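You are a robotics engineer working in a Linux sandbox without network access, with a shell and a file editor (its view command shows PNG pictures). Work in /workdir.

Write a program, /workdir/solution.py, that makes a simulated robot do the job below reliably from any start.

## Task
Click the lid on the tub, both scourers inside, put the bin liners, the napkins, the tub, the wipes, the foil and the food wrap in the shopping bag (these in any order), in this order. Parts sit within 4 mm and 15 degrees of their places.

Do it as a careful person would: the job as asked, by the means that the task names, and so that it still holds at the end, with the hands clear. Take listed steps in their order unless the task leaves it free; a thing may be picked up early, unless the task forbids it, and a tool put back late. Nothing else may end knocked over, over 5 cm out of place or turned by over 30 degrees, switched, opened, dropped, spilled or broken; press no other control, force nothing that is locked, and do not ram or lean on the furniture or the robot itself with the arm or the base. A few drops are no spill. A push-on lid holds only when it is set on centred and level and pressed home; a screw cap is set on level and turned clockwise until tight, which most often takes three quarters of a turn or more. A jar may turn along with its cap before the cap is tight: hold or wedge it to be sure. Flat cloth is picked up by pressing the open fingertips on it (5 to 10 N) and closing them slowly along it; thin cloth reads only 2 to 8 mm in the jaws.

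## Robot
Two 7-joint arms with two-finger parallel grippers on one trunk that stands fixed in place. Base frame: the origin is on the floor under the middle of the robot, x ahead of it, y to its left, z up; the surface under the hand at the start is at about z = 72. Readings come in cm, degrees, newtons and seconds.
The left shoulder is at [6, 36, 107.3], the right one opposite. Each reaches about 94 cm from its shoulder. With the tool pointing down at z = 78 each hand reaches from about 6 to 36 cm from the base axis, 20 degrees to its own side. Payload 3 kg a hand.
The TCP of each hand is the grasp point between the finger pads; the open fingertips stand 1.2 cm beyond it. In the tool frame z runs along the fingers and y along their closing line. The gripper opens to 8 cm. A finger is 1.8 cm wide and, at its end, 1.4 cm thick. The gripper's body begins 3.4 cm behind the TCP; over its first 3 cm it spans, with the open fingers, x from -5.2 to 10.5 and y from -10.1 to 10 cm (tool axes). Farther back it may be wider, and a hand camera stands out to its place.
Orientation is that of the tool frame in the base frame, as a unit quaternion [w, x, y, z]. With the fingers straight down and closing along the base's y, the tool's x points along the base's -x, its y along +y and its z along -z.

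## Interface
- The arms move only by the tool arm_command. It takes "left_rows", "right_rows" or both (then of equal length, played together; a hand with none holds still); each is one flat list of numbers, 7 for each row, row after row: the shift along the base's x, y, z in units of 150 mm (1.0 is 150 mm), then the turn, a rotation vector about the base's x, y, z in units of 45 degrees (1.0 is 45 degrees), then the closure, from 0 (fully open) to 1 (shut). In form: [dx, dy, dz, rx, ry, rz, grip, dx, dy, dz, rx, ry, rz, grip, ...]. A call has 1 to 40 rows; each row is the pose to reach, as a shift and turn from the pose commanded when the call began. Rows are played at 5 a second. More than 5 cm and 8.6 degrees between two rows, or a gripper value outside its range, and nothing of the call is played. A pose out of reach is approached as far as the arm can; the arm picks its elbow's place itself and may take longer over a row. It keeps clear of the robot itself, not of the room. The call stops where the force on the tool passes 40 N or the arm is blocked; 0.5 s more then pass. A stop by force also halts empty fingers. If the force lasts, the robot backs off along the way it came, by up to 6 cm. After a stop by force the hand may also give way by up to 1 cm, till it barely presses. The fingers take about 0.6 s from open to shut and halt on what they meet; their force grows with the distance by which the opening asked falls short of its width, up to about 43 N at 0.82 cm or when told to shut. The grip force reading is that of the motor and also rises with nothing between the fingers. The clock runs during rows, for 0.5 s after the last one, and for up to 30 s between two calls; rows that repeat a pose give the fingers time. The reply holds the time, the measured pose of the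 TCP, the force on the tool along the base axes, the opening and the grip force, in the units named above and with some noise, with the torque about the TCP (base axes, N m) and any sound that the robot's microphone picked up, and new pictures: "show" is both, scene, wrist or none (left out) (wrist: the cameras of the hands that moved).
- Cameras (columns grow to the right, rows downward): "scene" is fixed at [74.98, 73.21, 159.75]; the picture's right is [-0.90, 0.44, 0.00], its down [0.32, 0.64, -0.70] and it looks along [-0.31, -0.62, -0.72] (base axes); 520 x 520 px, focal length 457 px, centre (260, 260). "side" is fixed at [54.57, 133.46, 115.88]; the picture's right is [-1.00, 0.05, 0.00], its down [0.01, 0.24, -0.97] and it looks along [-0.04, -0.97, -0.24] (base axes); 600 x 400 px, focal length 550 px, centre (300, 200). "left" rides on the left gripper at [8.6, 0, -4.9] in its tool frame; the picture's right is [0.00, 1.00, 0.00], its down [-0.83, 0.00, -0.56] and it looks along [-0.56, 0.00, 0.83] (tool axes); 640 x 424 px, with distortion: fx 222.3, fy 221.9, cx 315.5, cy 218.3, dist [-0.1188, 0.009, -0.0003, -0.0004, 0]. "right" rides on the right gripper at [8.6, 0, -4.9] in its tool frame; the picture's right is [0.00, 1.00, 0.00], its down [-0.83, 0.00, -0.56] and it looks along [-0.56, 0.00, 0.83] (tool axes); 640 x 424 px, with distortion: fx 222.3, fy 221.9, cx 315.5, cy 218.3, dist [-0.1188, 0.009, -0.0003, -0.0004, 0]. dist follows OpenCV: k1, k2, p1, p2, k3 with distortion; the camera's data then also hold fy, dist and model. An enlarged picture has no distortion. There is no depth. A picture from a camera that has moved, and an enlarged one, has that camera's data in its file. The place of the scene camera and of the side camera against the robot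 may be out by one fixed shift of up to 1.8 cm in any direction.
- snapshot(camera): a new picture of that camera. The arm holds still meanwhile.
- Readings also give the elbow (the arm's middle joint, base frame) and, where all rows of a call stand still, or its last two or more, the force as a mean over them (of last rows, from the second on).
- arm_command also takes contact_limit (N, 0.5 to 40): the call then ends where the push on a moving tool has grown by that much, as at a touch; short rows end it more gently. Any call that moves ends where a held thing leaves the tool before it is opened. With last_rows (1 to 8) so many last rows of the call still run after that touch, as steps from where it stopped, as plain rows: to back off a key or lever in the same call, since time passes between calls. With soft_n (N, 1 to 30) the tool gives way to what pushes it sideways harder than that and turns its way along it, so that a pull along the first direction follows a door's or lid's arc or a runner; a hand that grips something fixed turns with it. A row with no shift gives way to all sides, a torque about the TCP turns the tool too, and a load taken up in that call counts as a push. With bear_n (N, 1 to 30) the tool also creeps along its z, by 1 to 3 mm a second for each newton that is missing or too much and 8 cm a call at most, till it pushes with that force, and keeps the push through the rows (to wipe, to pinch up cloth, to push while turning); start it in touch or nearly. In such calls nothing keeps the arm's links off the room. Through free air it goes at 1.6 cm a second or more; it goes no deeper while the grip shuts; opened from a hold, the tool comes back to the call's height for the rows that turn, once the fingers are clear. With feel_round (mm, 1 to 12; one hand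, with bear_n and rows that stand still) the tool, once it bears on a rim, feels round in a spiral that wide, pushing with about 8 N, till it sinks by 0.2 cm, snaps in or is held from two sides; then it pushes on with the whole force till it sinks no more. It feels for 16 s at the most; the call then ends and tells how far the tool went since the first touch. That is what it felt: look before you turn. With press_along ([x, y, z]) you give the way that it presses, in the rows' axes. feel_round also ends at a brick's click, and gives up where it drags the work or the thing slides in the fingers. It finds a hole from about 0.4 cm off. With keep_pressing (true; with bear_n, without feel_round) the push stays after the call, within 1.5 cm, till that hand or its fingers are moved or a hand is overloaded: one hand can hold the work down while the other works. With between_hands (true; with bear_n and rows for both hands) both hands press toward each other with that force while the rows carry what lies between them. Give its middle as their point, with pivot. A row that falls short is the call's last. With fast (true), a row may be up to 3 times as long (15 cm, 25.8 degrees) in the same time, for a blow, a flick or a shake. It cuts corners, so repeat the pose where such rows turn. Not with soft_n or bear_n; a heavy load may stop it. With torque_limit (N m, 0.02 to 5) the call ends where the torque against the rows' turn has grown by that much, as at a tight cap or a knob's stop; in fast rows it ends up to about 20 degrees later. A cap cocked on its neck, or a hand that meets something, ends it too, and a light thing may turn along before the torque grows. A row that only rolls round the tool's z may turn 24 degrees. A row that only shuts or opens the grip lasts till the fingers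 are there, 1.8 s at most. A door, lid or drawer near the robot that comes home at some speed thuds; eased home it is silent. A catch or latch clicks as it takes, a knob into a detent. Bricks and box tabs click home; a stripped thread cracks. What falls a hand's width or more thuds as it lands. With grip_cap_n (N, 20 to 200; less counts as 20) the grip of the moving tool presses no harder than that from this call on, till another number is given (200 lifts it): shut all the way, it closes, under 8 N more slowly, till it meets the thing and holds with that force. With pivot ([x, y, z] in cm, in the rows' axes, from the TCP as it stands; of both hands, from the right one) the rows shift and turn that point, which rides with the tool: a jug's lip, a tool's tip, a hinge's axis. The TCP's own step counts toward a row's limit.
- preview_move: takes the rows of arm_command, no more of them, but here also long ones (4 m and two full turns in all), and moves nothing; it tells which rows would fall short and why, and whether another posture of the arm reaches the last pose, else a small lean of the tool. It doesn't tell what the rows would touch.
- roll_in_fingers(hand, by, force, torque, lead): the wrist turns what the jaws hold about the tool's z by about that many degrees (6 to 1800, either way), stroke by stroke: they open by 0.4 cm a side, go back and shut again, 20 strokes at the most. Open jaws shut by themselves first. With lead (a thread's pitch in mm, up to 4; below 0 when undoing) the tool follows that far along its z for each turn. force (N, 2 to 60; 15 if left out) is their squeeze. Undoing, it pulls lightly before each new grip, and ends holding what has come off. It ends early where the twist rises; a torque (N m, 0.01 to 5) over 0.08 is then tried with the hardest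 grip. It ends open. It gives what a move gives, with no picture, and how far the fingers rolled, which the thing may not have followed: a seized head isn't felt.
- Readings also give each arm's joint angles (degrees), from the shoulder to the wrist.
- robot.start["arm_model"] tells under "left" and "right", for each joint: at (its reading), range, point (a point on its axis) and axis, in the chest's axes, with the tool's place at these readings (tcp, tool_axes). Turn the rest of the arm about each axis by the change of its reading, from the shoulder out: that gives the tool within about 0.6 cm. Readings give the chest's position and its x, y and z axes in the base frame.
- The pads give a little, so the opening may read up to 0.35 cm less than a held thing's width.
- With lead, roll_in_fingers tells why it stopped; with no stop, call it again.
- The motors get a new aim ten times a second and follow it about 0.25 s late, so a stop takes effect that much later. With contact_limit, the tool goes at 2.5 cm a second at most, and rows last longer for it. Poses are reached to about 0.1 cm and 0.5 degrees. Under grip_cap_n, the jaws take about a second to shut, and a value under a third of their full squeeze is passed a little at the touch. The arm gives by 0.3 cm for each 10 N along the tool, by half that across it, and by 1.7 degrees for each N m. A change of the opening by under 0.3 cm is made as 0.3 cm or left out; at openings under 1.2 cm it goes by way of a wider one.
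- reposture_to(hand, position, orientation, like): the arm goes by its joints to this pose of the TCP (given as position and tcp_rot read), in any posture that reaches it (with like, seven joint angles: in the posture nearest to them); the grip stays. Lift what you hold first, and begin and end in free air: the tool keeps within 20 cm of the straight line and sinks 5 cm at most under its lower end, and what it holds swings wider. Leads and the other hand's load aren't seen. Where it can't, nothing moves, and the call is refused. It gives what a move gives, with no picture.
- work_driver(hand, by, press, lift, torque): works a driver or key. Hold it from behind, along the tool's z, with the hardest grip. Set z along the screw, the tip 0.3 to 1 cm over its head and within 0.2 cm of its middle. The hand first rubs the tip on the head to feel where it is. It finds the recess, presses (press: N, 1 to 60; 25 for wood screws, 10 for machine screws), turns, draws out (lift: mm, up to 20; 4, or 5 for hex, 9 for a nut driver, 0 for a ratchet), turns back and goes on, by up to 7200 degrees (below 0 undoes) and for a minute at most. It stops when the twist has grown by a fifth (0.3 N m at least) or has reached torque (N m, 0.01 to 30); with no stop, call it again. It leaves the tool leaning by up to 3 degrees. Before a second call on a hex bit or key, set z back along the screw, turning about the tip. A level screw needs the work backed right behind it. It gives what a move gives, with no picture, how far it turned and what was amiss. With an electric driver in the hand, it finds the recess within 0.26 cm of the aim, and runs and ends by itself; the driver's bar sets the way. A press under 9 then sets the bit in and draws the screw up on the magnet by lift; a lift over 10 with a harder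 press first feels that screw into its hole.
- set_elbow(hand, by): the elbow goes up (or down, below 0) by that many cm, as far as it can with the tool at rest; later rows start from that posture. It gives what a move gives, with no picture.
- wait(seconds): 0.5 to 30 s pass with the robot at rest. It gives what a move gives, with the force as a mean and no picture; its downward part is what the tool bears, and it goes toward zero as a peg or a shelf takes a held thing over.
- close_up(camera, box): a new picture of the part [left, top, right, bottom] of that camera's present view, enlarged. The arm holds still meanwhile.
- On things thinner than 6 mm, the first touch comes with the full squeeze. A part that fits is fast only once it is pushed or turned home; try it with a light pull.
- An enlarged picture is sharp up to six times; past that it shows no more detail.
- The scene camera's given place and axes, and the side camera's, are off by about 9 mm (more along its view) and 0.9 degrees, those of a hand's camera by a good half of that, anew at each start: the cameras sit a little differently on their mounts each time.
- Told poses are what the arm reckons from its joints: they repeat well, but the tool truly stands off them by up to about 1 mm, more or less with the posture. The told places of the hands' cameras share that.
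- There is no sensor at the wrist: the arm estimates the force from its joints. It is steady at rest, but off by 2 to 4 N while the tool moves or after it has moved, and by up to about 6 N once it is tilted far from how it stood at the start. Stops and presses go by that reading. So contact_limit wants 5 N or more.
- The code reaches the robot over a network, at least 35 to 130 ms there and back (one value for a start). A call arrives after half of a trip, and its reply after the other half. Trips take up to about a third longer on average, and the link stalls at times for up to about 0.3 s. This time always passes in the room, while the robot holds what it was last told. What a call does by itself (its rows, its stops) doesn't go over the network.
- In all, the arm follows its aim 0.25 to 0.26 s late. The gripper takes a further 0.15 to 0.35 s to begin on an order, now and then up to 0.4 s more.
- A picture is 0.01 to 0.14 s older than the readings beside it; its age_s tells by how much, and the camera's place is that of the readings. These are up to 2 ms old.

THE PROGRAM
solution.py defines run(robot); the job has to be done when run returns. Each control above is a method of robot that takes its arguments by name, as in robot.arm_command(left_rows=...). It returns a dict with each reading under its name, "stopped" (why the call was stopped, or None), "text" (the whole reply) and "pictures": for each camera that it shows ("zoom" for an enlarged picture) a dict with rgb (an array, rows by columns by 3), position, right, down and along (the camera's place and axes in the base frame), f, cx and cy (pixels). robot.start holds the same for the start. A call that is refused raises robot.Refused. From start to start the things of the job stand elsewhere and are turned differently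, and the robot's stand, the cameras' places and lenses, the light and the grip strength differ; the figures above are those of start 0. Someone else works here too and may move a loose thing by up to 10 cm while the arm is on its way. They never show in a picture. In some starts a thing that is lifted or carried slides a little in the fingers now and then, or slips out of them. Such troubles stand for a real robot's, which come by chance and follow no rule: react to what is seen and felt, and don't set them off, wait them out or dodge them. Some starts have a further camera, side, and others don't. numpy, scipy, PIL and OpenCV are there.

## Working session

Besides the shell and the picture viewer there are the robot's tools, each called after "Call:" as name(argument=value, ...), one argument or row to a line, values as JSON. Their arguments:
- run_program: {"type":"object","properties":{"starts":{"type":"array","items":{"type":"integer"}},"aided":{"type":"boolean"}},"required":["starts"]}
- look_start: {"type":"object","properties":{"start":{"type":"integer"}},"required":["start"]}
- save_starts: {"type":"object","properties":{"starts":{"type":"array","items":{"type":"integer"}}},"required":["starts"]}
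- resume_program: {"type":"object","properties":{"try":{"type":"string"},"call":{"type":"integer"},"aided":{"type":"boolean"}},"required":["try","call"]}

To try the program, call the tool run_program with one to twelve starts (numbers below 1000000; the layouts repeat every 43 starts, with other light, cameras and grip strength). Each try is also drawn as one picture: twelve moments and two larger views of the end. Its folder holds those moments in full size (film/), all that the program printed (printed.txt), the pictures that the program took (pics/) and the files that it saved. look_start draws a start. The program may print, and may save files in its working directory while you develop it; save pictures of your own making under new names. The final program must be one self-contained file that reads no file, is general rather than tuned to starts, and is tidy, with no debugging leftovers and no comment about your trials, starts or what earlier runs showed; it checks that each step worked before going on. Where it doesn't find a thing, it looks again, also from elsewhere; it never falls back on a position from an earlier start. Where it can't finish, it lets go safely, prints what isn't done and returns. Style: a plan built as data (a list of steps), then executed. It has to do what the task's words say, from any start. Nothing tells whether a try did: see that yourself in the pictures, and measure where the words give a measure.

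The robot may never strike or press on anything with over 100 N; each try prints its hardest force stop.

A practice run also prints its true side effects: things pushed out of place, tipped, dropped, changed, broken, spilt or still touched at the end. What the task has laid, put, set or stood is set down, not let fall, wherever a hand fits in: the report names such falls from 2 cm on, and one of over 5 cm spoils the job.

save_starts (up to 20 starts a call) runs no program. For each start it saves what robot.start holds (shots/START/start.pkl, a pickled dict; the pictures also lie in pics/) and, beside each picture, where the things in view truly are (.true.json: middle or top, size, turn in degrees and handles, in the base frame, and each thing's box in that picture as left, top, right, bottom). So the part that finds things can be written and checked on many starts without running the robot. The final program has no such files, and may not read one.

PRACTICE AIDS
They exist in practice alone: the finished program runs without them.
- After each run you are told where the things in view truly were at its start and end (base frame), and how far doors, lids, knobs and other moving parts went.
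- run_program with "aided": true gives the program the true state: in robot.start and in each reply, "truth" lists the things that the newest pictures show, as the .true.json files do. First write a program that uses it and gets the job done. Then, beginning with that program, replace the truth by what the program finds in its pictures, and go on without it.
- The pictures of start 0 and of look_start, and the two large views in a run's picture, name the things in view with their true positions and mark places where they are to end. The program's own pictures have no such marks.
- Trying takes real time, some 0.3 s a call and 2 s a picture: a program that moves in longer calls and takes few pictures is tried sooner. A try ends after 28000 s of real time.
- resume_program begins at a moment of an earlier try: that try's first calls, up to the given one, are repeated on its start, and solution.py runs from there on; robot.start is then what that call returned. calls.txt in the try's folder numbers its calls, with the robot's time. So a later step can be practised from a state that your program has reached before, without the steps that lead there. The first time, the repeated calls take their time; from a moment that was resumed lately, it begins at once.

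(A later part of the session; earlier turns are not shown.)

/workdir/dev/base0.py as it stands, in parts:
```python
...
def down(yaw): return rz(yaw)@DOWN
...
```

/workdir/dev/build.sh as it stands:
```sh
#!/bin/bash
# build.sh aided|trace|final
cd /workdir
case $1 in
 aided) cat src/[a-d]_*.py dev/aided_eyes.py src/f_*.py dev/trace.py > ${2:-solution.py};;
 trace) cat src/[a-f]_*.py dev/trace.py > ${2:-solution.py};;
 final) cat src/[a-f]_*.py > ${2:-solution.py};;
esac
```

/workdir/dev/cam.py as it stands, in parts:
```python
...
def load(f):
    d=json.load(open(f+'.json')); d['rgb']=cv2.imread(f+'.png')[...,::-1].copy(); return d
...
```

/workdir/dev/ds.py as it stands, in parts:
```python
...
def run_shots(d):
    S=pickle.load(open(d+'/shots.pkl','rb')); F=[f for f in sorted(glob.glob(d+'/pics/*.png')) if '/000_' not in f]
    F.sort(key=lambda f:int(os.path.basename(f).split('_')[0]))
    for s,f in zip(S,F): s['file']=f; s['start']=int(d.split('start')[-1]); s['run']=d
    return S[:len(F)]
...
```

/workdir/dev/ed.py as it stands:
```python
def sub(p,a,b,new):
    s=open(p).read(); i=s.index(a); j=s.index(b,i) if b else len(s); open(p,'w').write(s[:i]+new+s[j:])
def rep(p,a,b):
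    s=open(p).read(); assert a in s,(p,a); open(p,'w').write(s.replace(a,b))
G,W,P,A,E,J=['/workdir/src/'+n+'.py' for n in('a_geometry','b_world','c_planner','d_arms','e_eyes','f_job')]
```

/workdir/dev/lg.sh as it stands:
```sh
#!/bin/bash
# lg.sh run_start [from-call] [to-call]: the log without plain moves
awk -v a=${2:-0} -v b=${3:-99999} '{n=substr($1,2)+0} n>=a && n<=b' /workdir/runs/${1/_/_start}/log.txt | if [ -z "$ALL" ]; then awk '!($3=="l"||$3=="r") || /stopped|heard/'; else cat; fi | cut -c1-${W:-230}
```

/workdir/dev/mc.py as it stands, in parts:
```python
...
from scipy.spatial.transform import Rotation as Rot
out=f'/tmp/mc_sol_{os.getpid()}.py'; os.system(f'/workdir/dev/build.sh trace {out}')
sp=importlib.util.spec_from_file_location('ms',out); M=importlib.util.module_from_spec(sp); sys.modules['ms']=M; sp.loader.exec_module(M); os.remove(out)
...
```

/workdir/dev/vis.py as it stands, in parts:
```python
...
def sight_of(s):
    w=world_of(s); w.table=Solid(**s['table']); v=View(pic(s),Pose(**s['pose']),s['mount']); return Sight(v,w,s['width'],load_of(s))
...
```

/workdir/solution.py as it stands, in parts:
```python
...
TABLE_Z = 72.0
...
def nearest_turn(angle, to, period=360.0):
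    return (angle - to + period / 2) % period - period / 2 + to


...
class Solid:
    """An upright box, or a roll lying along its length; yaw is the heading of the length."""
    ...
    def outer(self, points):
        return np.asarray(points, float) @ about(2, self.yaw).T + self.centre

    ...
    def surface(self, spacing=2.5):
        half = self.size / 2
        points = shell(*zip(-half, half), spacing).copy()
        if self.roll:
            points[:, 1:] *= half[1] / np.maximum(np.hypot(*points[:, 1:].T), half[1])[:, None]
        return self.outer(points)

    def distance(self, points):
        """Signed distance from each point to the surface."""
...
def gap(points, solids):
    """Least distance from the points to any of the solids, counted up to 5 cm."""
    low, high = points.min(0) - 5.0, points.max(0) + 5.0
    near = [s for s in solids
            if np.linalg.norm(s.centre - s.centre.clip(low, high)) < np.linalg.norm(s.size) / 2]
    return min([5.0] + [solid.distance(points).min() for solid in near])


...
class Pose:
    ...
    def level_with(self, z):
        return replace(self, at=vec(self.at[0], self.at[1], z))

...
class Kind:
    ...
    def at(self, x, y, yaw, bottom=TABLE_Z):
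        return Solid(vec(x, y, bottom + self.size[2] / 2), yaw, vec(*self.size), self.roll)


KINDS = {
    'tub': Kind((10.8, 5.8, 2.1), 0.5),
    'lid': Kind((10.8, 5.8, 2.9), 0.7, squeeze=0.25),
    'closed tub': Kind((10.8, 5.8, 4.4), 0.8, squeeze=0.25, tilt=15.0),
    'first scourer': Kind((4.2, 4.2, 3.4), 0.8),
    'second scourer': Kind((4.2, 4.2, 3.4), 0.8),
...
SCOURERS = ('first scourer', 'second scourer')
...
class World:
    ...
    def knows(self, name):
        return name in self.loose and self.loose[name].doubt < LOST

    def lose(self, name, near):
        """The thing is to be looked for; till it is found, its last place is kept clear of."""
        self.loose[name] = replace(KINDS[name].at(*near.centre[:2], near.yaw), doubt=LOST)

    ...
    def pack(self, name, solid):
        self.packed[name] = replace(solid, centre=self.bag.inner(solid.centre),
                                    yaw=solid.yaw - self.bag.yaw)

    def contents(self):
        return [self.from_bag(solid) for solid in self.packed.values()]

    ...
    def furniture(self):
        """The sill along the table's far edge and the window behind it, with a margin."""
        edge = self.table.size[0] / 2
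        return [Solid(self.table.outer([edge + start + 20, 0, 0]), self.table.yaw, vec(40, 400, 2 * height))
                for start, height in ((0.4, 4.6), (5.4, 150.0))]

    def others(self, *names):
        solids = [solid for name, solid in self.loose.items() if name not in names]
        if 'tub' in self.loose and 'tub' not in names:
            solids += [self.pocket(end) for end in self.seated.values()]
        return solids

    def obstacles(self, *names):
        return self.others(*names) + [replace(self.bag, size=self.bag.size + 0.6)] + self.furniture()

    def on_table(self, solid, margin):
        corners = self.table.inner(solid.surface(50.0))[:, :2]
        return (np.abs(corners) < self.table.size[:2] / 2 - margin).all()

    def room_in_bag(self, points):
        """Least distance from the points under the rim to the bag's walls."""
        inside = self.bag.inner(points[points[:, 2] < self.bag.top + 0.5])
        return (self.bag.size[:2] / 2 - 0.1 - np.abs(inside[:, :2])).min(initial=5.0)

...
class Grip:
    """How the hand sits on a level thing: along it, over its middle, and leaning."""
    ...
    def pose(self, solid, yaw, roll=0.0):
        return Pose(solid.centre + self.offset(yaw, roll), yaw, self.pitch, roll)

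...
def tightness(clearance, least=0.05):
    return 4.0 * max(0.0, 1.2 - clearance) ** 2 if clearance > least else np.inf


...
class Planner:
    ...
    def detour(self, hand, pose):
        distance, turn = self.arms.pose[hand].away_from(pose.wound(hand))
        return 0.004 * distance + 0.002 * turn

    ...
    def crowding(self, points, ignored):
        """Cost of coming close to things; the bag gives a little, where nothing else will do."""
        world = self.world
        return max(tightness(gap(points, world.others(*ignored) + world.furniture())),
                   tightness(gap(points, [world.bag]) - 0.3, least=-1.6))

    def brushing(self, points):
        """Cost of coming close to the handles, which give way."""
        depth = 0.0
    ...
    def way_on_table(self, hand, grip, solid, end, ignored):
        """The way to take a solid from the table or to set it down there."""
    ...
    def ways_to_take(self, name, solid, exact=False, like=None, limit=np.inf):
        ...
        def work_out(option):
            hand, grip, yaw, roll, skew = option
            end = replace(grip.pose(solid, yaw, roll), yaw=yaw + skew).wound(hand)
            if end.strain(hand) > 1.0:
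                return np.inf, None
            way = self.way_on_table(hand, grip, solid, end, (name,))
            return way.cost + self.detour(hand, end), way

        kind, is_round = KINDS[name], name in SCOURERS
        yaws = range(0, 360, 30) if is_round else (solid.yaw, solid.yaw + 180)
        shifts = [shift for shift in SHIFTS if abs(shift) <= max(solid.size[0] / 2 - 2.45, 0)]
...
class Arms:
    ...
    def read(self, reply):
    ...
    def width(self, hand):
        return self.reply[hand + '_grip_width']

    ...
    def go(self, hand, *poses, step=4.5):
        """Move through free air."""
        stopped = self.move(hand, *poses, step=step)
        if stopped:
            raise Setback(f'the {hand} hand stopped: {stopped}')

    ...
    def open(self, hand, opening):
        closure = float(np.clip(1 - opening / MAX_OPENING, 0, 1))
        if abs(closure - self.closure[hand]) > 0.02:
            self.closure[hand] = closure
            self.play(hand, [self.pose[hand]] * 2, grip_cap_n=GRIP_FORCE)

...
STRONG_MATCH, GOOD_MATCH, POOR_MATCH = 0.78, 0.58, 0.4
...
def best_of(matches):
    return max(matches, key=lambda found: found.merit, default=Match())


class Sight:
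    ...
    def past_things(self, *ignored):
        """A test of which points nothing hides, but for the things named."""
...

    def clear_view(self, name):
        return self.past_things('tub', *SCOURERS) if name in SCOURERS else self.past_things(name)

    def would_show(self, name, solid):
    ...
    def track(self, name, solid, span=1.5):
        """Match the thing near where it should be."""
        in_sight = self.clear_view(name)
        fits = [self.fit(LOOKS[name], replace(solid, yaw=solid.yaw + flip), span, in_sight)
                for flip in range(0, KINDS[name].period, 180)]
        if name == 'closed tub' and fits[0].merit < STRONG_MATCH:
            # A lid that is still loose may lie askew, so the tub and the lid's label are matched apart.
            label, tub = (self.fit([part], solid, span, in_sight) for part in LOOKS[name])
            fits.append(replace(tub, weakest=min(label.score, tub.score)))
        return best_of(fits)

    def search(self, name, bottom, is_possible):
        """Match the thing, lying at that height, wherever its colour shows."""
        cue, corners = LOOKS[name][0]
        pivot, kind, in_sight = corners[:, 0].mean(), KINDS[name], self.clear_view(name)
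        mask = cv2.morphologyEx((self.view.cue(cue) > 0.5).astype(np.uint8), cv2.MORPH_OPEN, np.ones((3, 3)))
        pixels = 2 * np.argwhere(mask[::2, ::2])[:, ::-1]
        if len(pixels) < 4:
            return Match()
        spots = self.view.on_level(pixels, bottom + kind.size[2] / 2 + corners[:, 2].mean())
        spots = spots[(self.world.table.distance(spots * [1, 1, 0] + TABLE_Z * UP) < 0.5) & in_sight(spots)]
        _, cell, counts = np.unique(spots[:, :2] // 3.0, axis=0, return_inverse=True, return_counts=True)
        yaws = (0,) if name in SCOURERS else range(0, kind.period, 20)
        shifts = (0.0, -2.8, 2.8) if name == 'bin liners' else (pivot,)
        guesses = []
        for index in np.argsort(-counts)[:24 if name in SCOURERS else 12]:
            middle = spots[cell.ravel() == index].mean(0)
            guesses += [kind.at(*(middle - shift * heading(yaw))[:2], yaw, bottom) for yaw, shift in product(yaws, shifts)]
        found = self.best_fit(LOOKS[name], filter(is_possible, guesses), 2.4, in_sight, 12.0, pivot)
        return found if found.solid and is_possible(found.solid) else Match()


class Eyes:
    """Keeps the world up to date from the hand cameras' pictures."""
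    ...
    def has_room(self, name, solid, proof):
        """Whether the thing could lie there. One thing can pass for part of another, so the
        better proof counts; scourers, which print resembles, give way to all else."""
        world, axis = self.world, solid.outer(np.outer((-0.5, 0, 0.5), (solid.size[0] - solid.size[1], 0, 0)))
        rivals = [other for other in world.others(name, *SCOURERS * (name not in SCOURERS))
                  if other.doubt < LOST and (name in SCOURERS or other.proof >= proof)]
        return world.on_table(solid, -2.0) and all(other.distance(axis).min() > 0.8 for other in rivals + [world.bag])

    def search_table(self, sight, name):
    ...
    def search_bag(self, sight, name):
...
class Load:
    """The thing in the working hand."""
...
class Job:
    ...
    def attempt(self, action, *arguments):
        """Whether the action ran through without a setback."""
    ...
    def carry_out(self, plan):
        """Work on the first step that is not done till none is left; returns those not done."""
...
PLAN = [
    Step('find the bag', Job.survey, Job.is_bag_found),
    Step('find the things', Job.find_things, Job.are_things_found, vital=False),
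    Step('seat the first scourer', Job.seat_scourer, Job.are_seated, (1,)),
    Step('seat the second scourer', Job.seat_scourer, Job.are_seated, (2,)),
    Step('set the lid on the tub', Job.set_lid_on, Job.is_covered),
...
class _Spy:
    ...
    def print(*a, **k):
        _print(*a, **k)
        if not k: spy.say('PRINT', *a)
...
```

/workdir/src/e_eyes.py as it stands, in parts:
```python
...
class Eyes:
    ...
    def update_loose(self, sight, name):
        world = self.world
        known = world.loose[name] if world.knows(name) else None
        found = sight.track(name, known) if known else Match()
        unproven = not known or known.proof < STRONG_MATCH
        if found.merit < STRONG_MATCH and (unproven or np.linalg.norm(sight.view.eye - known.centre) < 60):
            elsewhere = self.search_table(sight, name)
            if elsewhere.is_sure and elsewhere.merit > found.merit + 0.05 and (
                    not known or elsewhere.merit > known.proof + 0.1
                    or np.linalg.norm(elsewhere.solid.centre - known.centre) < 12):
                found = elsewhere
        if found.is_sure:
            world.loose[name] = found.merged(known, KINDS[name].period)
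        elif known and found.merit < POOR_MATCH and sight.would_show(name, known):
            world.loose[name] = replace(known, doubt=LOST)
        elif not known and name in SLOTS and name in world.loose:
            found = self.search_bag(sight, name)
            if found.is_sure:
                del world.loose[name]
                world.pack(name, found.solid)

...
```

View /tmp/a.png

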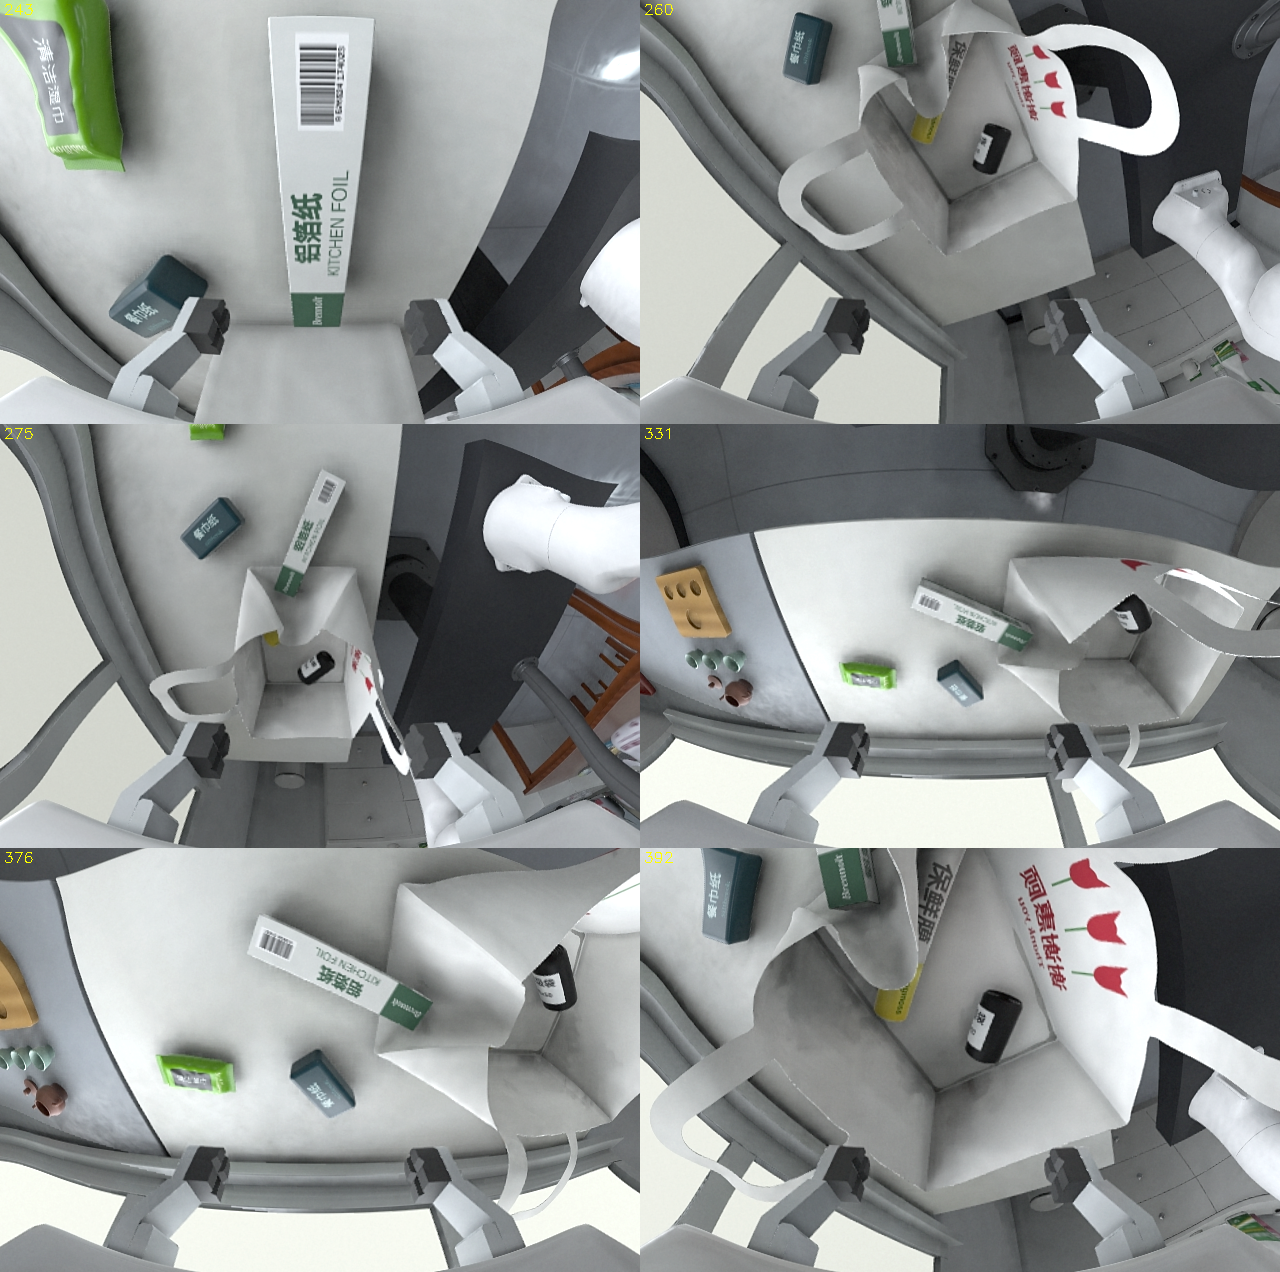

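```bash
cd /workdir; cat > dev/resume.py <<'EOF'
# resume.py RUN_START CALL ['python code run before the plan, with job'] [until-step-title]: builds solution.py that goes on from that shot
import sys,os,pickle,numpy as np
d,k=sys.argv[1],int(sys.argv[2]); code=sys.argv[3] if len(sys.argv)>3 else 'pass'; until=sys.argv[4] if len(sys.argv)>4 else None
S=pickle.load(open(f"/workdir/runs/{d.replace('_','_start')}/shots.pkl",'rb')); s=[x for x in S if x['n']<=k][-1]
s={a:b for a,b in s.items() if a not in('truth','cam')}; s['mounts']={x['hand']:x['mount'] for x in S if 'mount' in x}
os.system('/workdir/dev/build.sh trace')
body='\n'.join('        '+l for l in code.split('\n'))
open('/workdir/solution.py','a').write(f'''
_S = _pickle.loads({pickle.dumps(s)!r})
def _run(robot):
    job = Job(robot); w = job.world; s = _S; robot.job = job; robot.step = 'resume'
    w.table = Solid(**s['table']); w.bag = Solid(**s['bag']); w.loose = {{n: Solid(**x) for n, x in s['loose'].items()}}; w.seated = dict(s['seated']); w.covered = s['covered']
    for n, x in s['packed'].items(): w.pack(n, Solid(**x))
    if w.covered: job.arms.sounds = ['snap']
    w.drooping = [] if w.packed else None
    job.arms.working = hand = s['hand']; arms = job.arms
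    for h, m in s['mounts'].items(): job.eyes.mountings[h] = [m] * 5
    arms.closure[hand] = 1 - arms.width(hand) / 8
    if s['load']:
        n = s['load'][0]; job.load = Load(n, KINDS[n].at(0, 0, 0), Grip(**s['load'][1]))
        arms.closure[hand] = 1.0 if KINDS[n].squeeze is None else 1 - (KINDS[n].size[1] - KINDS[n].squeeze) / 8
    def drop(x, y, yaw=None, z=98.0):
        p = arms.pose[hand]; arms.go(hand, p.level_with(98.0))
        arms.go(hand, replace(p, at=w.bag.outer([x, y, z - w.bag.centre[2]]), yaw=p.yaw if yaw is None else nearest_turn(yaw, p.yaw, 180)))
        arms.open(hand, 8.0); arms.go(hand, arms.pose[hand].level_with(99.0)); job.attempt(Job.recover)
    if True:
{body}
    plan = PLAN if {until!r} is None else PLAN[:1 + [x.title for x in PLAN].index({until!r})]
    undone = job.carry_out(plan)
    job.attempt(Job.withdraw)
    print('Not done: ' + '; '.join(step.title for step in undone) if undone else 'Done.')
''')
print('resume at',s['n'],s['step'],'load',s['load'])
EOF
cat > /tmp/e2.py <<'EOF'
exec(open('/workdir/dev/ed.py').read())
rep(W,"""    def obstacles(self, *names):
        return self.others(*names) + [replace(self.bag, size=self.bag.size + 0.6)] + self.furniture()
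""","""    def obstacles(self, *names):
        bag = self.contents() if 'bag' in names else [replace(self.bag, size=self.bag.size + 0.6)]
        return self.others(*names) + bag + self.furniture()

    def is_on_wall(self, solid):
        \"\"\"Whether the solid lies across a wall of the bag, which it then holds down.\"\"\"
        outline = solid.surface()
        return gap(outline, [self.bag]) < -1.0 and self.room_in_bag(outline) < -1.5
""")
rep(P,"""        world = self.world
        return max(tightness(gap(points, world.others(*ignored) + world.furniture())),
                   tightness(gap(points, [world.bag]) - 0.3, least=-1.6))
""","""        off_bag = gap(points, [self.world.bag]) - 0.3
        return max(tightness(gap(points, self.world.obstacles('bag', *ignored))),
                   -0.3 * off_bag if 'bag' in ignored else tightness(off_bag, least=-1.6))
""")
rep(P,"""            way = self.way_on_table(hand, grip, solid, end, (name,))
            return way.cost + self.detour(hand, end), way

        kind, is_round = KINDS[name], name in SCOURERS
""","""            way = self.way_on_table(hand, grip, solid, end, ignored)
            return way.cost + self.detour(hand, end), way

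        kind, is_round = KINDS[name], name in SCOURERS
        ignored = (name, 'bag') if self.world.is_on_wall(solid) else (name,)
""")
rep(E,"""    def clear_view(self, name):
        return self.past_things('tub', *SCOURERS) if name in SCOURERS else self.past_things(name)
""","""    def clear_view(self, name, on_wall=False):
        return self.past_things(*('tub', *SCOURERS) if name in SCOURERS else (name,), *('bag',) * on_wall)
""")
rep(E,"""        in_sight = self.clear_view(name)
        fits""","""        in_sight = self.clear_view(name, name in self.world.loose and self.world.is_on_wall(solid))
        fits""")
rep(E,"def search(self, name, bottom, is_possible):","def search(self, name, bottom, is_possible, on_wall=False):")
rep(E,"KINDS[name], self.clear_view(name)\n","KINDS[name], self.clear_view(name, on_wall)\n")
rep(E,"""        return world.on_table(solid, -2.0) and all(other.distance(axis).min() > 0.8 for other in rivals + [world.bag])
""","""        return (world.on_table(solid, -2.0) and all(other.distance(axis).min() > 0.8 for other in rivals)
                and (world.bag.distance(axis).min() > 0.8 or proof >= STRONG_MATCH and world.is_on_wall(solid)))
""")
rep(E,"""        world = self.world
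        found = sight.search(name, TABLE_Z, lambda solid: self.has_room(name, solid, min(solid.proof, STRONG_MATCH)))
        if name in SCOURERS and world.knows('tub') and not world.knows(name) and not found.is_sure:
            found = sight.search(name, world.loose['tub'].top - 0.5, is_on_tub)
        return found
""","""        def has_room(solid):
            return self.has_room(name, solid, min(solid.proof, STRONG_MATCH))

        world = self.world
        found = sight.search(name, TABLE_Z, has_room)
        if name in SCOURERS and world.knows('tub') and not world.knows(name) and not found.is_sure:
            found = sight.search(name, world.loose['tub'].top - 0.5, is_on_tub)
        if name in world.loose and not world.knows(name) and found.merit < STRONG_MATCH:
            found = best_of([found, sight.search(name, TABLE_Z, has_room, on_wall=True)])
        return found
""")
EOF
python3 /tmp/e2.py
cat > /tmp/t1.py <<'EOF'
NOVIS=1
exec(open('/workdir/dev/vis.py').read())
for s in run_shots('/workdir/runs/054_start66'):
    if not 257<=s['n']<=393: continue
    S=sight_of(s); w=S.world; w.packed.pop('foil',None); w.lose('foil',KINDS['foil'].at(46,-27,60)); e=Eyes(None,w,None)
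    t=time.time(); a=e.search_table(S,'foil'); b=e.search_bag(S,'foil')
    f=lambda m: f'{m.merit:.2f} seen {m.seen:.2f} {m.solid.centre} {m.solid.yaw:.0f} d{m.solid.doubt:.2f}' if m.solid else '-'
    print(s['n'],f(a),'| bag',f(b),f'{time.time()-t:.1f}s')
EOF
OMP_NUM_THREADS=1 python3 /tmp/t1.py
```

```text
257 0.96 seen 1.00 [ 45.87 -30.42  74.1 ] 66 d0.23 | bag - 0.7s
260 - | bag - 0.8s
263 0.94 seen 1.00 [ 46.23 -30.44  74.1 ] 65 d0.39 | bag - 0.4s
266 0.78 seen 0.63 [ 46.05 -30.86  74.1 ] 65 d1.01 | bag - 0.1s
269 0.91 seen 1.00 [ 45.94 -30.15  74.1 ] 67 d0.39 | bag - 0.4s
272 0.91 seen 1.00 [ 46.26 -30.1   74.1 ] 66 d0.51 | bag - 0.5s
275 0.94 seen 1.00 [ 45.91 -30.3   74.1 ] 66 d0.31 | bag - 0.4s
278 0.88 seen 1.00 [ 46.11 -29.94  74.1 ] 66 d0.61 | bag - 0.2s
281 0.91 seen 0.88 [ 46.56 -30.58  74.1 ] 65 d0.81 | bag - 0.5s
285 0.94 seen 1.00 [ 46.13 -30.33  74.1 ] 66 d0.30 | bag - 0.6s
288 0.94 seen 1.00 [ 46.25 -30.46  74.1 ] 66 d0.43 | bag - 0.5s
291 0.89 seen 1.00 [ 45.98 -30.72  74.1 ] 65 d0.42 | bag - 0.3s
294 0.92 seen 1.00 [ 45.99 -30.04  74.1 ] 66 d0.43 | bag - 0.2s
297 0.90 seen 1.00 [ 45.54 -30.    74.1 ] 66 d0.41 | bag - 0.4s
300 0.87 seen 1.00 [ 46.25 -29.79  74.1 ] 67 d0.69 | bag - 0.3s
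303 0.95 seen 1.00 [ 45.99 -30.27  74.1 ] 66 d0.31 | bag - 0.5s
306 0.84 seen 0.75 [ 45.68 -30.75  74.1 ] 66 d0.62 | bag - 0.6s
309 0.92 seen 1.00 [ 45.57 -30.45  74.1 ] 65 d0.40 | bag - 0.4s
312 - | bag - 0.3s
315 - | bag - 0.0s
319 - | bag - 0.4s
322 - | bag - 0.0s
325 - | bag - 0.0s
327 - | bag - 0.0s
331 0.92 seen 1.00 [ 45.99 -30.61  74.1 ] 66 d0.32 | bag - 0.4s
334 0.93 seen 1.00 [ 46.16 -30.26  74.1 ] 66 d0.33 | bag - 0.4s
337 0.92 seen 1.00 [ 45.6  -30.31  74.1 ] 66 d0.31 | bag - 0.5s
340 0.92 seen 1.00 [ 45.72 -29.99  74.1 ] 66 d0.41 | bag - 0.6s
343 - | bag - 0.4s
346 - | bag - 0.4s
349 0.91 seen 1.00 [ 45.34 -29.94  74.1 ] 66 d0.53 | bag - 0.5s
352 - | bag - 0.2s
355 0.41 seen 1.00 [ 43.14 -38.22  74.1 ] 57 d0.53 | bag - 0.4s
361 - | bag - 0.0s
365 - | bag - 0.4s
368 - | bag - 0.0s
371 - | bag - 0.0s
372 - | bag - 0.0s
376 0.95 seen 1.00 [ 46.   -30.52  74.1 ] 65 d0.22 | bag - 0.7s
380 0.92 seen 1.00 [ 45.67 -30.24  74.1 ] 66 d0.26 | bag - 0.7s
383 0.94 seen 1.00 [ 46.12 -30.36  74.1 ] 66 d0.31 | bag - 0.7s
386 0.92 seen 1.00 [ 45.88 -30.06  74.1 ] 66 d0.38 | bag - 0.4s
389 0.89 seen 1.00 [ 46.21 -30.15  74.1 ] 65 d0.56 | bag - 0.6s
392 - | bag 0.66 seen 0.72 [ 52.6  -15.42  74.4 ] 244 d0.46 0.9s
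393 - | bag 0.65 seen 0.73 [ 52.38 -15.32  74.4 ] 245 d0.44 0.8s
```

```bash
cd /workdir; cat > /tmp/e3.py <<'EOF'
exec(open('/workdir/dev/ed.py').read())
rep(E,"""            found = self.search_bag(sight, name)
            if found.is_sure:
                del world.loose[name]""","""            found = self.search_bag(sight, name)
            if found.is_sure and found.seen > 0.85:
                del world.loose[name]""")
EOF
python3 /tmp/e3.py; python3 dev/resume.py 054_66 257; sed -n '255,258p' runs/054_start66/calls.txt | cut -c1-150
```

```text
resume at 257 recover [] load None
255 350.9 s arm_command
256 352.5 s arm_command
257 352.6 s snapshot
258 353.5 s preview_move
```

Call:
resume_program(
  try="054_start66",
  call=257,
  aided=true,
)

```text
start 66: the program crashed; ended at 354 s after 3 calls; force stops 0; side effects: none; picture: runs/055_start66/film.png
truly, at the start (base frame, cm): tub middle [60.9, 13.7, 73.0], turned 13.0 degrees; steel scourer middle [32.9, 30.2, 73.7], turned 38.0 degrees; steel scourer middle [45.1, 26.0, 73.7], turned -34.0 degrees; tub lid middle [62.0, 32.0, 73.4], turned -145.0 degrees; bin liners middle [68.6, 1.0, 74.6], turned -28.0 degrees; shopping bag middle [47.4, -9.0, 79.2]; napkins middle [62.6, -32.3, 74.1], turned -144.0 degrees; wipes middle [61.0, -52.8, 73.6], turned -8.0 degrees; foil middle [35.8, -36.5, 74.1], turned -92.0 degrees; food wrap middle [43.7, -40.8, 74.1], turned -172.0 degrees
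truly, at the end (base frame, cm): tub middle [60.4, 13.5, 73.0], turned 13.0 degrees; steel scourer middle [58.0, 12.8, 74.1], turned 47.0 degrees; steel scourer middle [62.7, 13.9, 74.1], turned -20.0 degrees; tub lid middle [60.4, 13.5, 74.9], turned -167.0 degrees; bin liners middle [43.6, -0.8, 74.6], turned 136.0 degrees; shopping bag middle [46.7, -8.0, 79.3]; napkins middle [62.6, -32.3, 74.1], turned -144.0 degrees; wipes middle [61.0, -52.8, 73.6], turned -8.0 degrees; foil middle [45.8, -30.5, 74.2], turned -114.0 degrees; food wrap middle [46.2, -15.3, 74.2], turned -52.0 degrees
e "solution.py", line 2026, in _run
    undone = job.carry_out(plan)
  File "solution.py", line 1901, in carry_out
    if not self.attempt(step.action, *step.arguments):
           ~~~~~~~~~~~~^^^^^^^^^^^^^^^^^^^^^^^^^^^^^^
  File "solution.py", line 1967, in _attempt2
    return _attempt(self, action, *arguments)
  File "solution.py", line 1880, in attempt
    action(self, *arguments)
    ~~~~~~^^^^^^^^^^^^^^^^^^
  File "solution.py", line 1843, in put_in_bag
    self.fetch(name, places)
    ~~~~~~~~~~^^^^^^^^^^^^^^
  File "solution.py", line 1670, in fetch
    if self.take(name, goals, limit=7.0):
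       ~~~~~~~~~^^^^^^^^^^^^^^^^^^^^^^^^
  File "solution.py", line 1571, in take
    way = self.approach(choose)
  File "solution.py", line 1507, in approach
    last, way = way, choose(way)
                     ~~~~~~^^^^^
  File "solution.py", line 1568, in choose
    self.find(name)
    ~~~~~~~~~^^^^^^
  File "solution.py", line 1555, in find
    self.look_round(targets, height, lambda: world.knows(name) or name not in world.unbagged(), slant)
    ~~~~~~~~~~~~~~~^^^^^^^^^^^^^^^^^^^^^^^^^^^^^^^^^^^^^^^^^^^^^^^^^^^^^^^^^^^^^^^^^^^^^^^^^^^^^^^^^^^
  File "solution.py", line 1543, in look_round
    cameras.append(self.eyes.observe(view[0]))
                   ~~~~~~~~~~~~~~~~~^^^^^^^^^
  File "solution.py", line 1971, in _observe2
    before = state(); dr = w.drooping; g = load and load.grip; t = _time.process_time(); r = _observe(self, hand, load, picture); spy = self.robot; out = []
                                                                                             ~~~~~~~~^^^^^^^^^^^^^^^^^^^^^^^^^^^
  File "solution.py", line 1354, in observe
    self.update_things(sight, load and load.name)
    ~~~~~~~~~~~~~~~~~~^^^^^^^^^^^^^^^^^^^^^^^^^^^
  File "solution.py", line 1374, in update_things
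    self.update_loose(sight, name)
    ~~~~~~~~~~~~~~~~~^^^^^^^^^^^^^
  File "solution.py", line 1421, in update_loose
    found = sight.track(name, known) if known else Match()
            ~~~~~~~~~~~^^^^^^^^^^^^^
  File "solution.py", line 1288, in track
    in_sight = self.clear_view(name, name in self.world.loose and self.world.is_on_wall(solid))
  File "solution.py", line 1275, in clear_view
    return self.past_things(*('tub', *SCOURERS) if name in SCOURERS else (name,), *('bag',) * on_wall)
                                                                                   ~~~~~~~~~^~~~~~~~~
TypeError: can't multiply sequence by non-int of type 'numpy.bool'
```

```bash
cd /workdir; cat > /tmp/e4.py <<'EOF'
exec(open('/workdir/dev/ed.py').read())
rep(E,"""        return self.past_things(*('tub', *SCOURERS) if name in SCOURERS else (name,), *('bag',) * on_wall)
""","""        ignored = ('tub', *SCOURERS) if name in SCOURERS else (name,)
        return self.past_things('bag', *ignored) if on_wall else self.past_things(*ignored)
""")
EOF
python3 /tmp/e4.py; python3 dev/resume.py 054_66 257
```

```text
resume at 257 recover [] load None
```

Call:
resume_program(
  try="054_start66",
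  call=257,
  aided=true,
)

```text
start 66: the program ran to its end; ended at 537 s after 145 calls; force stops 0; side effects: none; picture: runs/056_start66/film.png
truly, at the start (base frame, cm): tub middle [60.9, 13.7, 73.0], turned 13.0 degrees; steel scourer middle [32.9, 30.2, 73.7], turned 38.0 degrees; steel scourer middle [45.1, 26.0, 73.7], turned -34.0 degrees; tub lid middle [62.0, 32.0, 73.4], turned -145.0 degrees; bin liners middle [68.6, 1.0, 74.6], turned -28.0 degrees; shopping bag middle [47.4, -9.0, 79.2]; napkins middle [62.6, -32.3, 74.1], turned -144.0 degrees; wipes middle [61.0, -52.8, 73.6], turned -8.0 degrees; foil middle [35.8, -36.5, 74.1], turned -92.0 degrees; food wrap middle [43.7, -40.8, 74.1], turned -172.0 degrees
truly, at the end (base frame, cm): tub middle [48.8, -9.7, 81.1], turned -140.0 degrees; steel scourer middle [50.8, -8.4, 82.2], turned -104.0 degrees; steel scourer middle [47.0, -11.6, 82.0], turned -175.0 degrees; tub lid middle [48.9, -9.9, 82.9], turned 40.0 degrees; bin liners middle [43.5, -0.7, 74.6], turned 135.0 degrees; shopping bag middle [47.3, -8.5, 78.4]; napkins middle [51.0, -5.7, 78.3]; wipes middle [47.5, -13.7, 77.8]; foil middle [46.8, -8.5, 74.2], turned -137.0 degrees; food wrap middle [46.4, -16.1, 74.2], turned -57.0 degrees
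Done.
end 536.7
```

```bash
cd /workdir; dev/lg.sh 056_66 | grep -v 'preview\|viewpoint' | head -42 | cut -c1-220; python3 -c "
import cv2; a=cv2.imread('runs/056_start66/film.png'); cv2.imwrite('/tmp/a.png',a)"
```

```text
#0 t=0 ===== put_in_bag ['foil']
#3 t=354.1 seen 0.6s napkins (63.0,-32.4,34) d0.31 e0.43; foil (46.1,-30.4,66) d0.30 e0.34   
#5 t=354.1 transfer 2.2s foil right c2.4 [ 46.1 -30.4  75.3] y66 p0 r0 o6.8 0.0 step[ 0. -8.]
#7 t=358.6 seen 0.1s napkins (63.1,-32.3,34) d0.31 e0.49; foil (46.1,-30.3,66) d0.28 e0.34   
#9 t=358.6 transfer 0.1s foil right c2.4 [ 46.1 -30.3  75.3] y66 p0 r0 o6.8 0.0 step[ 0. -8.]
#11 t=360.8 seen 0.6s foil (46.1,-30.2,66) d0.25 e0.44   
#13 t=360.8 transfer 0.1s foil right c2.4 [ 46.1 -30.2  75.3] y66 p0 r0 o6.8 0.0 step[ 0. -8.]
#21 t=375.7 placement 0.0s foil right c0.5 [46.8 -8.  75.6] y41 p0 r0 o4.9 0.0 step[0. 0.]
#24 t=380.6 seen 0.4s    
#25 t=380.6 placement 0.0s foil right c0.4 [46.8 -8.  75.6] y41 p0 r0 o4.9 0.0 step[0. 0.]
#28 t=388.5 r 10 [46.95, -7.98, 75.38] F [-0.1, 0.5, 0.5] w 4.03 ff 18.4 q [48, 30, -11, 135, 18, 17, -20] {'contact_limit': 8} stopped in row 10 (right hand): the force on the tool changed by as much as was asked; the c
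#33 t=394.3 seen 0.8s @food wr (46.5,-15.5,31) d0.27 e0.27; @bin lin (43.8,-0.7,44) d0.23 e0.23; @foil (46.7,-8.5,41) d0.23 e0.15   
#36 t=396.9 seen 0.6s   droop [] 
#36 t=396.9 ===== put_in_bag ['wipes']
#38 t=396.9 transfer 0.1s wipes right c1.3 [ 61.  -52.9  74. ] y82 p0 r0 o8.0 0.0 step[0. 0.]
#41 t=402.4 seen 0.1s wipes (61.1,-52.8,82) d0.24 e0.15; napkins (63.1,-32.3,35) d0.31 e0.50   
#43 t=402.4 transfer 0.0s wipes right c1.2 [ 61.1 -52.8  74. ] y82 p0 r0 o8.0 0.0 step[0. 0.]
#45 t=404.7 seen 0.1s wipes (61.1,-52.8,81) d0.16 e0.09   
#47 t=404.7 transfer 0.0s wipes right c1.1 [ 61.1 -52.8  74. ] y81 p0 r0 o8.0 0.0 step[0. 0.]
#55 t=416.6 placement 0.0s wipes right c1.1 [ 47.6 -13.5  78.5] y-11 p0 r0 o6.6 0.0 step[-0.1  0.7]
#58 t=422.2 seen 0.5s @bin lin (43.8,-0.8,45) d0.23 e0.26   
#59 t=422.2 placement 0.0s wipes right c0.8 [ 47.6 -13.5  78.5] y-11 p0 r0 o6.6 0.0 step[-0.1  0.7]
#67 t=435.1 seen 0.7s @bin lin (43.8,-0.9,45) d0.23 e0.36; @wipes (47.6,-13.6,169) d0.21 e0.05   
#70 t=437.6 seen 0.8s   droop [] 
#70 t=437.6 ===== put_in_bag ['napkins']
#72 t=437.6 transfer 1.6s napkins right c4.8 [ 65.5 -30.5  74.8] y35 p15 r0 o8.0 3.0 step[0. 0.]
#75 t=444.0 seen 0.2s napkins (62.9,-32.3,35) d0.24 e0.30   
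#77 t=444.0 transfer 0.1s napkins right c5.5 [ 65.3 -30.6  74.8] y35 p15 r0 o8.0 3.0 step[ 5.7 -5.7]
#79 t=445.8 seen 0.1s    
#81 t=445.8 transfer 0.1s napkins right c5.4 [ 65.4 -30.6  74.8] y35 p15 r0 o8.0 3.0 step[ 5.7 -5.7]
#83 t=448.1 seen 0.2s napkins (62.9,-32.3,35) d0.17 e0.28   
#85 t=448.1 transfer 0.1s napkins right c5.5 [ 65.3 -30.5  74.8] y35 p15 r0 o8.0 3.0 step[ 5.7 -5.7]
#93 t=460.9 placement 0.0s napkins right c2.2 [48.  -5.4 79.3] y179 p15 r0 o6.3 3.0 step[-1.2 -1. ]
#96 t=467.9 seen 0.4s    
#97 t=467.9 placement 0.0s napkins right c1.9 [48.  -5.4 79.3] y179 p15 r0 o6.3 3.0 step[-1.2 -1. ]
#105 t=480.6 seen 0.7s @bin lin (43.7,-0.8,45) d0.23 e0.28; @wipes (47.5,-13.5,168) d0.21 e0.09; @napkins (50.8,-5.8,-1) d0.21 e0.15   
#108 t=483.1 seen 0.7s   droop [] 
#108 t=483.1 ===== put_in_bag ['closed tub']
#113 t=490.9 transfer 0.3s closed tub left c2.2 [60.4 13.4 75.6] y13 p0 r0 o8.0 0.0 step[0. 0.]
#115 t=495.2 seen 0.1s @napkins (50.9,-5.7,-0) d0.21 e0.05   
#117 t=495.2 transfer 0.1s closed tub left c1.5 [60.4 13.4 75.6] y13 p0 r0 o8.0 0.0 step[0. 0.]
#119 t=498.2 seen 0.1s    
```

View /tmp/a.png

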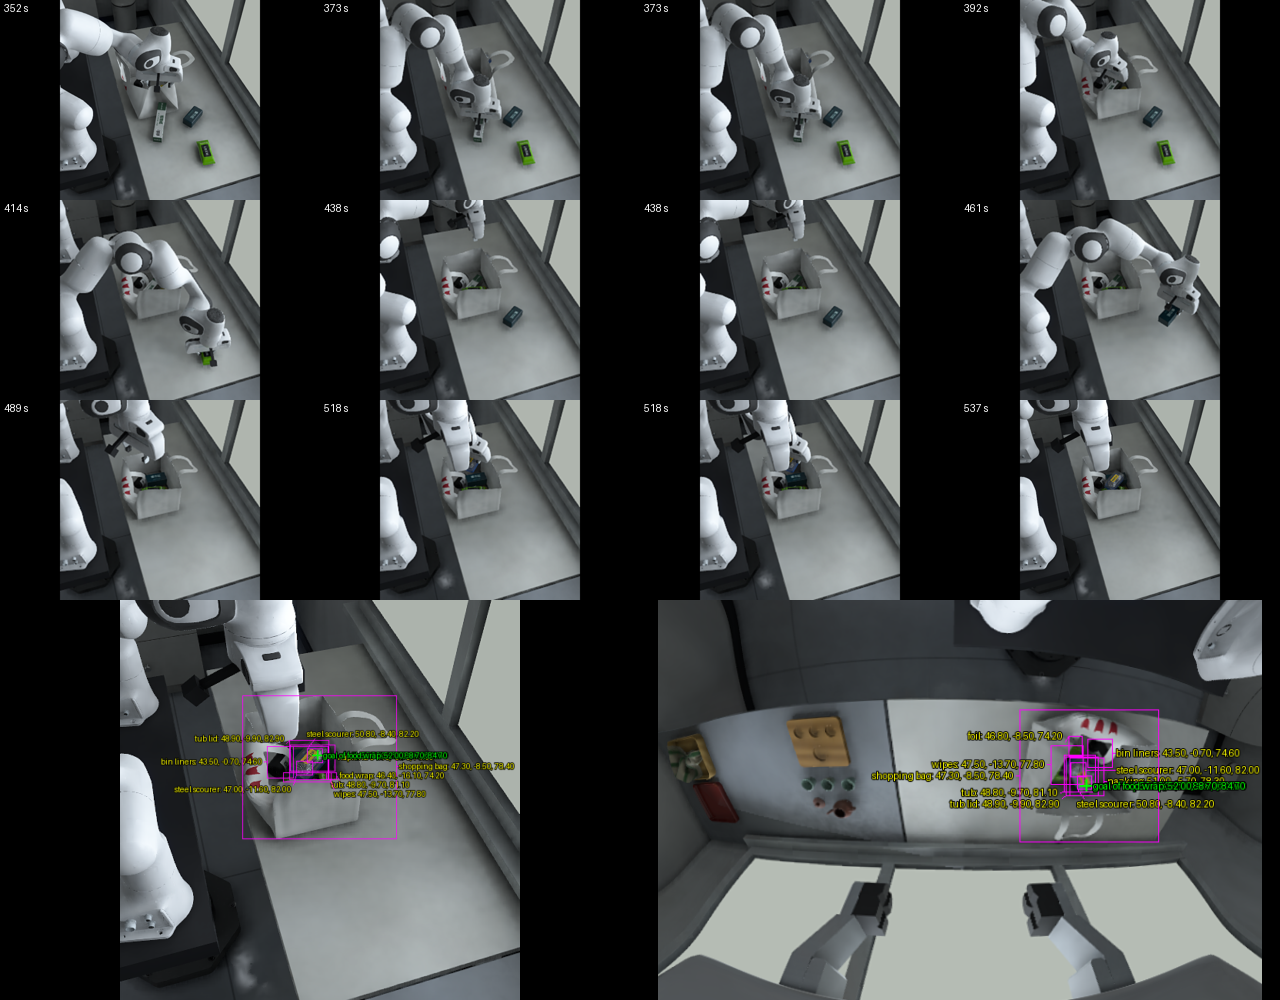

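```bash
cd /workdir; python3 - <<'EOF'
import pickle
for s in pickle.load(open('runs/054_start61/shots.pkl','rb')):
    if s['load']: print(s['n'],s['hand'],s['load'],s['pose']['at'].round(1),round(s['pose']['yaw']))
EOF
python3 dev/resume.py 054_61 250 "drop(3,-16)" "bag the wipes"
```

```text
28 left ('first scourer', {'along': np.float64(0.0), 'rise': np.float64(0.8999999999999999), 'pitch': 0.0, 'tilt': 0.0}) [58.3 37.8 82.8] 3
51 left ('second scourer', {'along': np.float64(0.0), 'rise': np.float64(0.8999999999999999), 'pitch': 0.0, 'tilt': 0.0}) [63.  38.  82.7] -177
76 left ('lid', {'along': np.float64(0.0), 'rise': np.float64(0.75), 'pitch': -15.0, 'tilt': 0.0}) [61.  37.8 83.5] -177
144 right ('food wrap', {'along': np.float64(0.0), 'rise': np.float64(0.6000000000000001), 'pitch': 15.0, 'tilt': 0.0}) [47.1 -3.8 98.1] 40
179 left ('bin liners', {'along': np.float64(0.0), 'rise': np.float64(0.6000000000000001), 'pitch': 0.0, 'tilt': 0.0}) [44.5  7.9 98. ] 44
213 left ('foil', {'along': np.float64(0.0), 'rise': np.float64(1.2000000000000002), 'pitch': 0.0, 'tilt': 0.0}) [46.8  2.  98. ] -137
249 right ('wipes', {'along': np.float64(0.0), 'rise': np.float64(0.34999999999999987), 'pitch': 0.0, 'tilt': 0.0}) [47.5 -2.8 98. ] -10
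285 right ('napkins', {'along': np.float64(0.0), 'rise': np.float64(0.7000000000000002), 'pitch': -15.0, 'tilt': 0.0}) [50.3  4.2 98. ] 1
321 left ('closed tub', {'along': np.float64(-0.3623466631435291), 'rise': np.float64(2.749919000358308), 'pitch': -15.0, 'tilt': 0.0}) [47.6  0.2 97.9] 45
resume at 249 put_in_bag ['wipes'] load ('wipes', {'along': np.float64(0.0), 'rise': np.float64(0.34999999999999987), 'pitch': 0.0, 'tilt': 0.0})
```

Call:
resume_program(
  try="054_start61",
  call=249,
  aided=true,
)

```text
start 61: the program ran to its end; ended at 413 s after 44 calls; force stops 0; side effects: none; picture: runs/057_start61/film.png
truly, at the start (base frame, cm): tub middle [60.7, 37.8, 73.0], turned 3.0 degrees; steel scourer middle [45.9, 40.1, 73.7], turned -108.0 degrees; steel scourer middle [46.6, 24.4, 73.7], turned 115.0 degrees; tub lid middle [68.0, 16.0, 73.4], turned -17.0 degrees; bin liners middle [48.0, 49.8, 74.6], turned -109.0 degrees; shopping bag middle [47.4, 1.0, 79.2]; napkins middle [67.0, -13.0, 74.1], turned 151.0 degrees; wipes middle [63.4, -40.2, 73.6], turned -93.0 degrees; foil middle [39.7, -31.8, 74.1], turned -84.0 degrees; food wrap middle [49.3, -26.9, 74.1], turned 7.0 degrees
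truly, at the end (base frame, cm): tub middle [60.1, 37.6, 73.0], turned 2.0 degrees; steel scourer middle [57.7, 37.6, 74.1], turned -136.0 degrees; steel scourer middle [62.4, 37.6, 74.1], turned 25.0 degrees; tub lid middle [60.1, 37.6, 74.9], turned 2.0 degrees; bin liners middle [44.0, 9.2, 74.6], turned -47.0 degrees; shopping bag middle [47.2, 1.1, 78.6]; napkins middle [67.0, -13.0, 74.1], turned 151.0 degrees; wipes middle [48.9, -4.3, 77.8]; foil middle [46.9, 2.1, 74.1], turned -138.0 degrees; food wrap middle [47.0, -5.0, 74.2], turned 128.0 degrees
solution.py:2026: SyntaxWarning: "is" with 'str' literal. Did you mean "=="?
  plan = PLAN if 'bag the wipes' is None else PLAN[:1 + [x.title for x in PLAN].index('bag the wipes')]
Done.
end 412.7
```

```bash
cd /workdir; python3 dev/resume.py 054_61 285 "drop(10.5,-8)" "bag the napkins"
```

```text
resume at 285 put_in_bag ['napkins'] load ('napkins', {'along': np.float64(0.0), 'rise': np.float64(0.7000000000000002), 'pitch': -15.0, 'tilt': 0.0})
```

Call:
resume_program(
  try="054_start61",
  call=285,
  aided=true,
)

```text
start 61: the program ran to its end; ended at 539 s after 77 calls; force stops 0; side effects: none; picture: runs/058_start61/film.png
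truly, at the start (base frame, cm): tub middle [60.7, 37.8, 73.0], turned 3.0 degrees; steel scourer middle [45.9, 40.1, 73.7], turned -108.0 degrees; steel scourer middle [46.6, 24.4, 73.7], turned 115.0 degrees; tub lid middle [68.0, 16.0, 73.4], turned -17.0 degrees; bin liners middle [48.0, 49.8, 74.6], turned -109.0 degrees; shopping bag middle [47.4, 1.0, 79.2]; napkins middle [67.0, -13.0, 74.1], turned 151.0 degrees; wipes middle [63.4, -40.2, 73.6], turned -93.0 degrees; foil middle [39.7, -31.8, 74.1], turned -84.0 degrees; food wrap middle [49.3, -26.9, 74.1], turned 7.0 degrees
truly, at the end (base frame, cm): tub middle [60.1, 37.6, 73.0], turned 2.0 degrees; steel scourer middle [57.7, 37.6, 74.1], turned -136.0 degrees; steel scourer middle [62.4, 37.6, 74.1], turned 25.0 degrees; tub lid middle [60.1, 37.6, 74.9], turned 2.0 degrees; bin liners middle [44.1, 9.1, 74.6], turned -47.0 degrees; shopping bag middle [46.7, 1.1, 79.0]; napkins middle [50.7, 4.7, 78.3]; wipes middle [46.9, -3.2, 77.8]; foil middle [46.8, 1.9, 74.1], turned -140.0 degrees; food wrap middle [47.4, -5.8, 74.2], turned 130.0 degrees
solution.py:2026: SyntaxWarning: "is" with 'str' literal. Did you mean "=="?
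  plan = PLAN if 'bag the napkins' is None else PLAN[:1 + [x.title for x in PLAN].index('bag the napkins')]
Done.
end 538.7
```

```bash
cd /workdir; python3 dev/resume.py 054_61 321 "drop(8,26)"
```

```text
resume at 321 put_in_bag ['closed tub'] load ('closed tub', {'along': np.float64(-0.3623466631435291), 'rise': np.float64(2.749919000358308), 'pitch': -15.0, 'tilt': 0.0})
```

Call:
resume_program(
  try="054_start61",
  call=321,
  aided=true,
)

```text
start 61: the program ran to its end; ended at 478 s after 39 calls; force stops 0; side effects: none; picture: runs/059_start61/film.png
truly, at the start (base frame, cm): tub middle [60.7, 37.8, 73.0], turned 3.0 degrees; steel scourer middle [45.9, 40.1, 73.7], turned -108.0 degrees; steel scourer middle [46.6, 24.4, 73.7], turned 115.0 degrees; tub lid middle [68.0, 16.0, 73.4], turned -17.0 degrees; bin liners middle [48.0, 49.8, 74.6], turned -109.0 degrees; shopping bag middle [47.4, 1.0, 79.2]; napkins middle [67.0, -13.0, 74.1], turned 151.0 degrees; wipes middle [63.4, -40.2, 73.6], turned -93.0 degrees; foil middle [39.7, -31.8, 74.1], turned -84.0 degrees; food wrap middle [49.3, -26.9, 74.1], turned 7.0 degrees
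truly, at the end (base frame, cm): tub middle [48.8, 0.4, 81.0], turned 41.0 degrees; steel scourer middle [46.8, -1.4, 81.9], turned -105.0 degrees; steel scourer middle [50.6, 1.8, 82.2], turned 63.0 degrees; tub lid middle [48.8, 0.2, 82.8], turned 41.0 degrees; bin liners middle [44.0, 9.2, 74.6], turned -47.0 degrees; shopping bag middle [46.7, 1.1, 79.3]; napkins middle [50.6, 4.9, 78.3]; wipes middle [47.3, -3.5, 77.8]; foil middle [46.8, 2.2, 74.1], turned -138.0 degrees; food wrap middle [47.7, -6.0, 74.2], turned 129.0 degrees
Done.
end 478.0
```

```bash
cd /workdir; python3 dev/resume.py 054_61 179 "drop(0,17)" "bag the bin liners"
```

```text
resume at 179 put_in_bag ['bin liners'] load ('bin liners', {'along': np.float64(0.0), 'rise': np.float64(0.6000000000000001), 'pitch': 0.0, 'tilt': 0.0})
```

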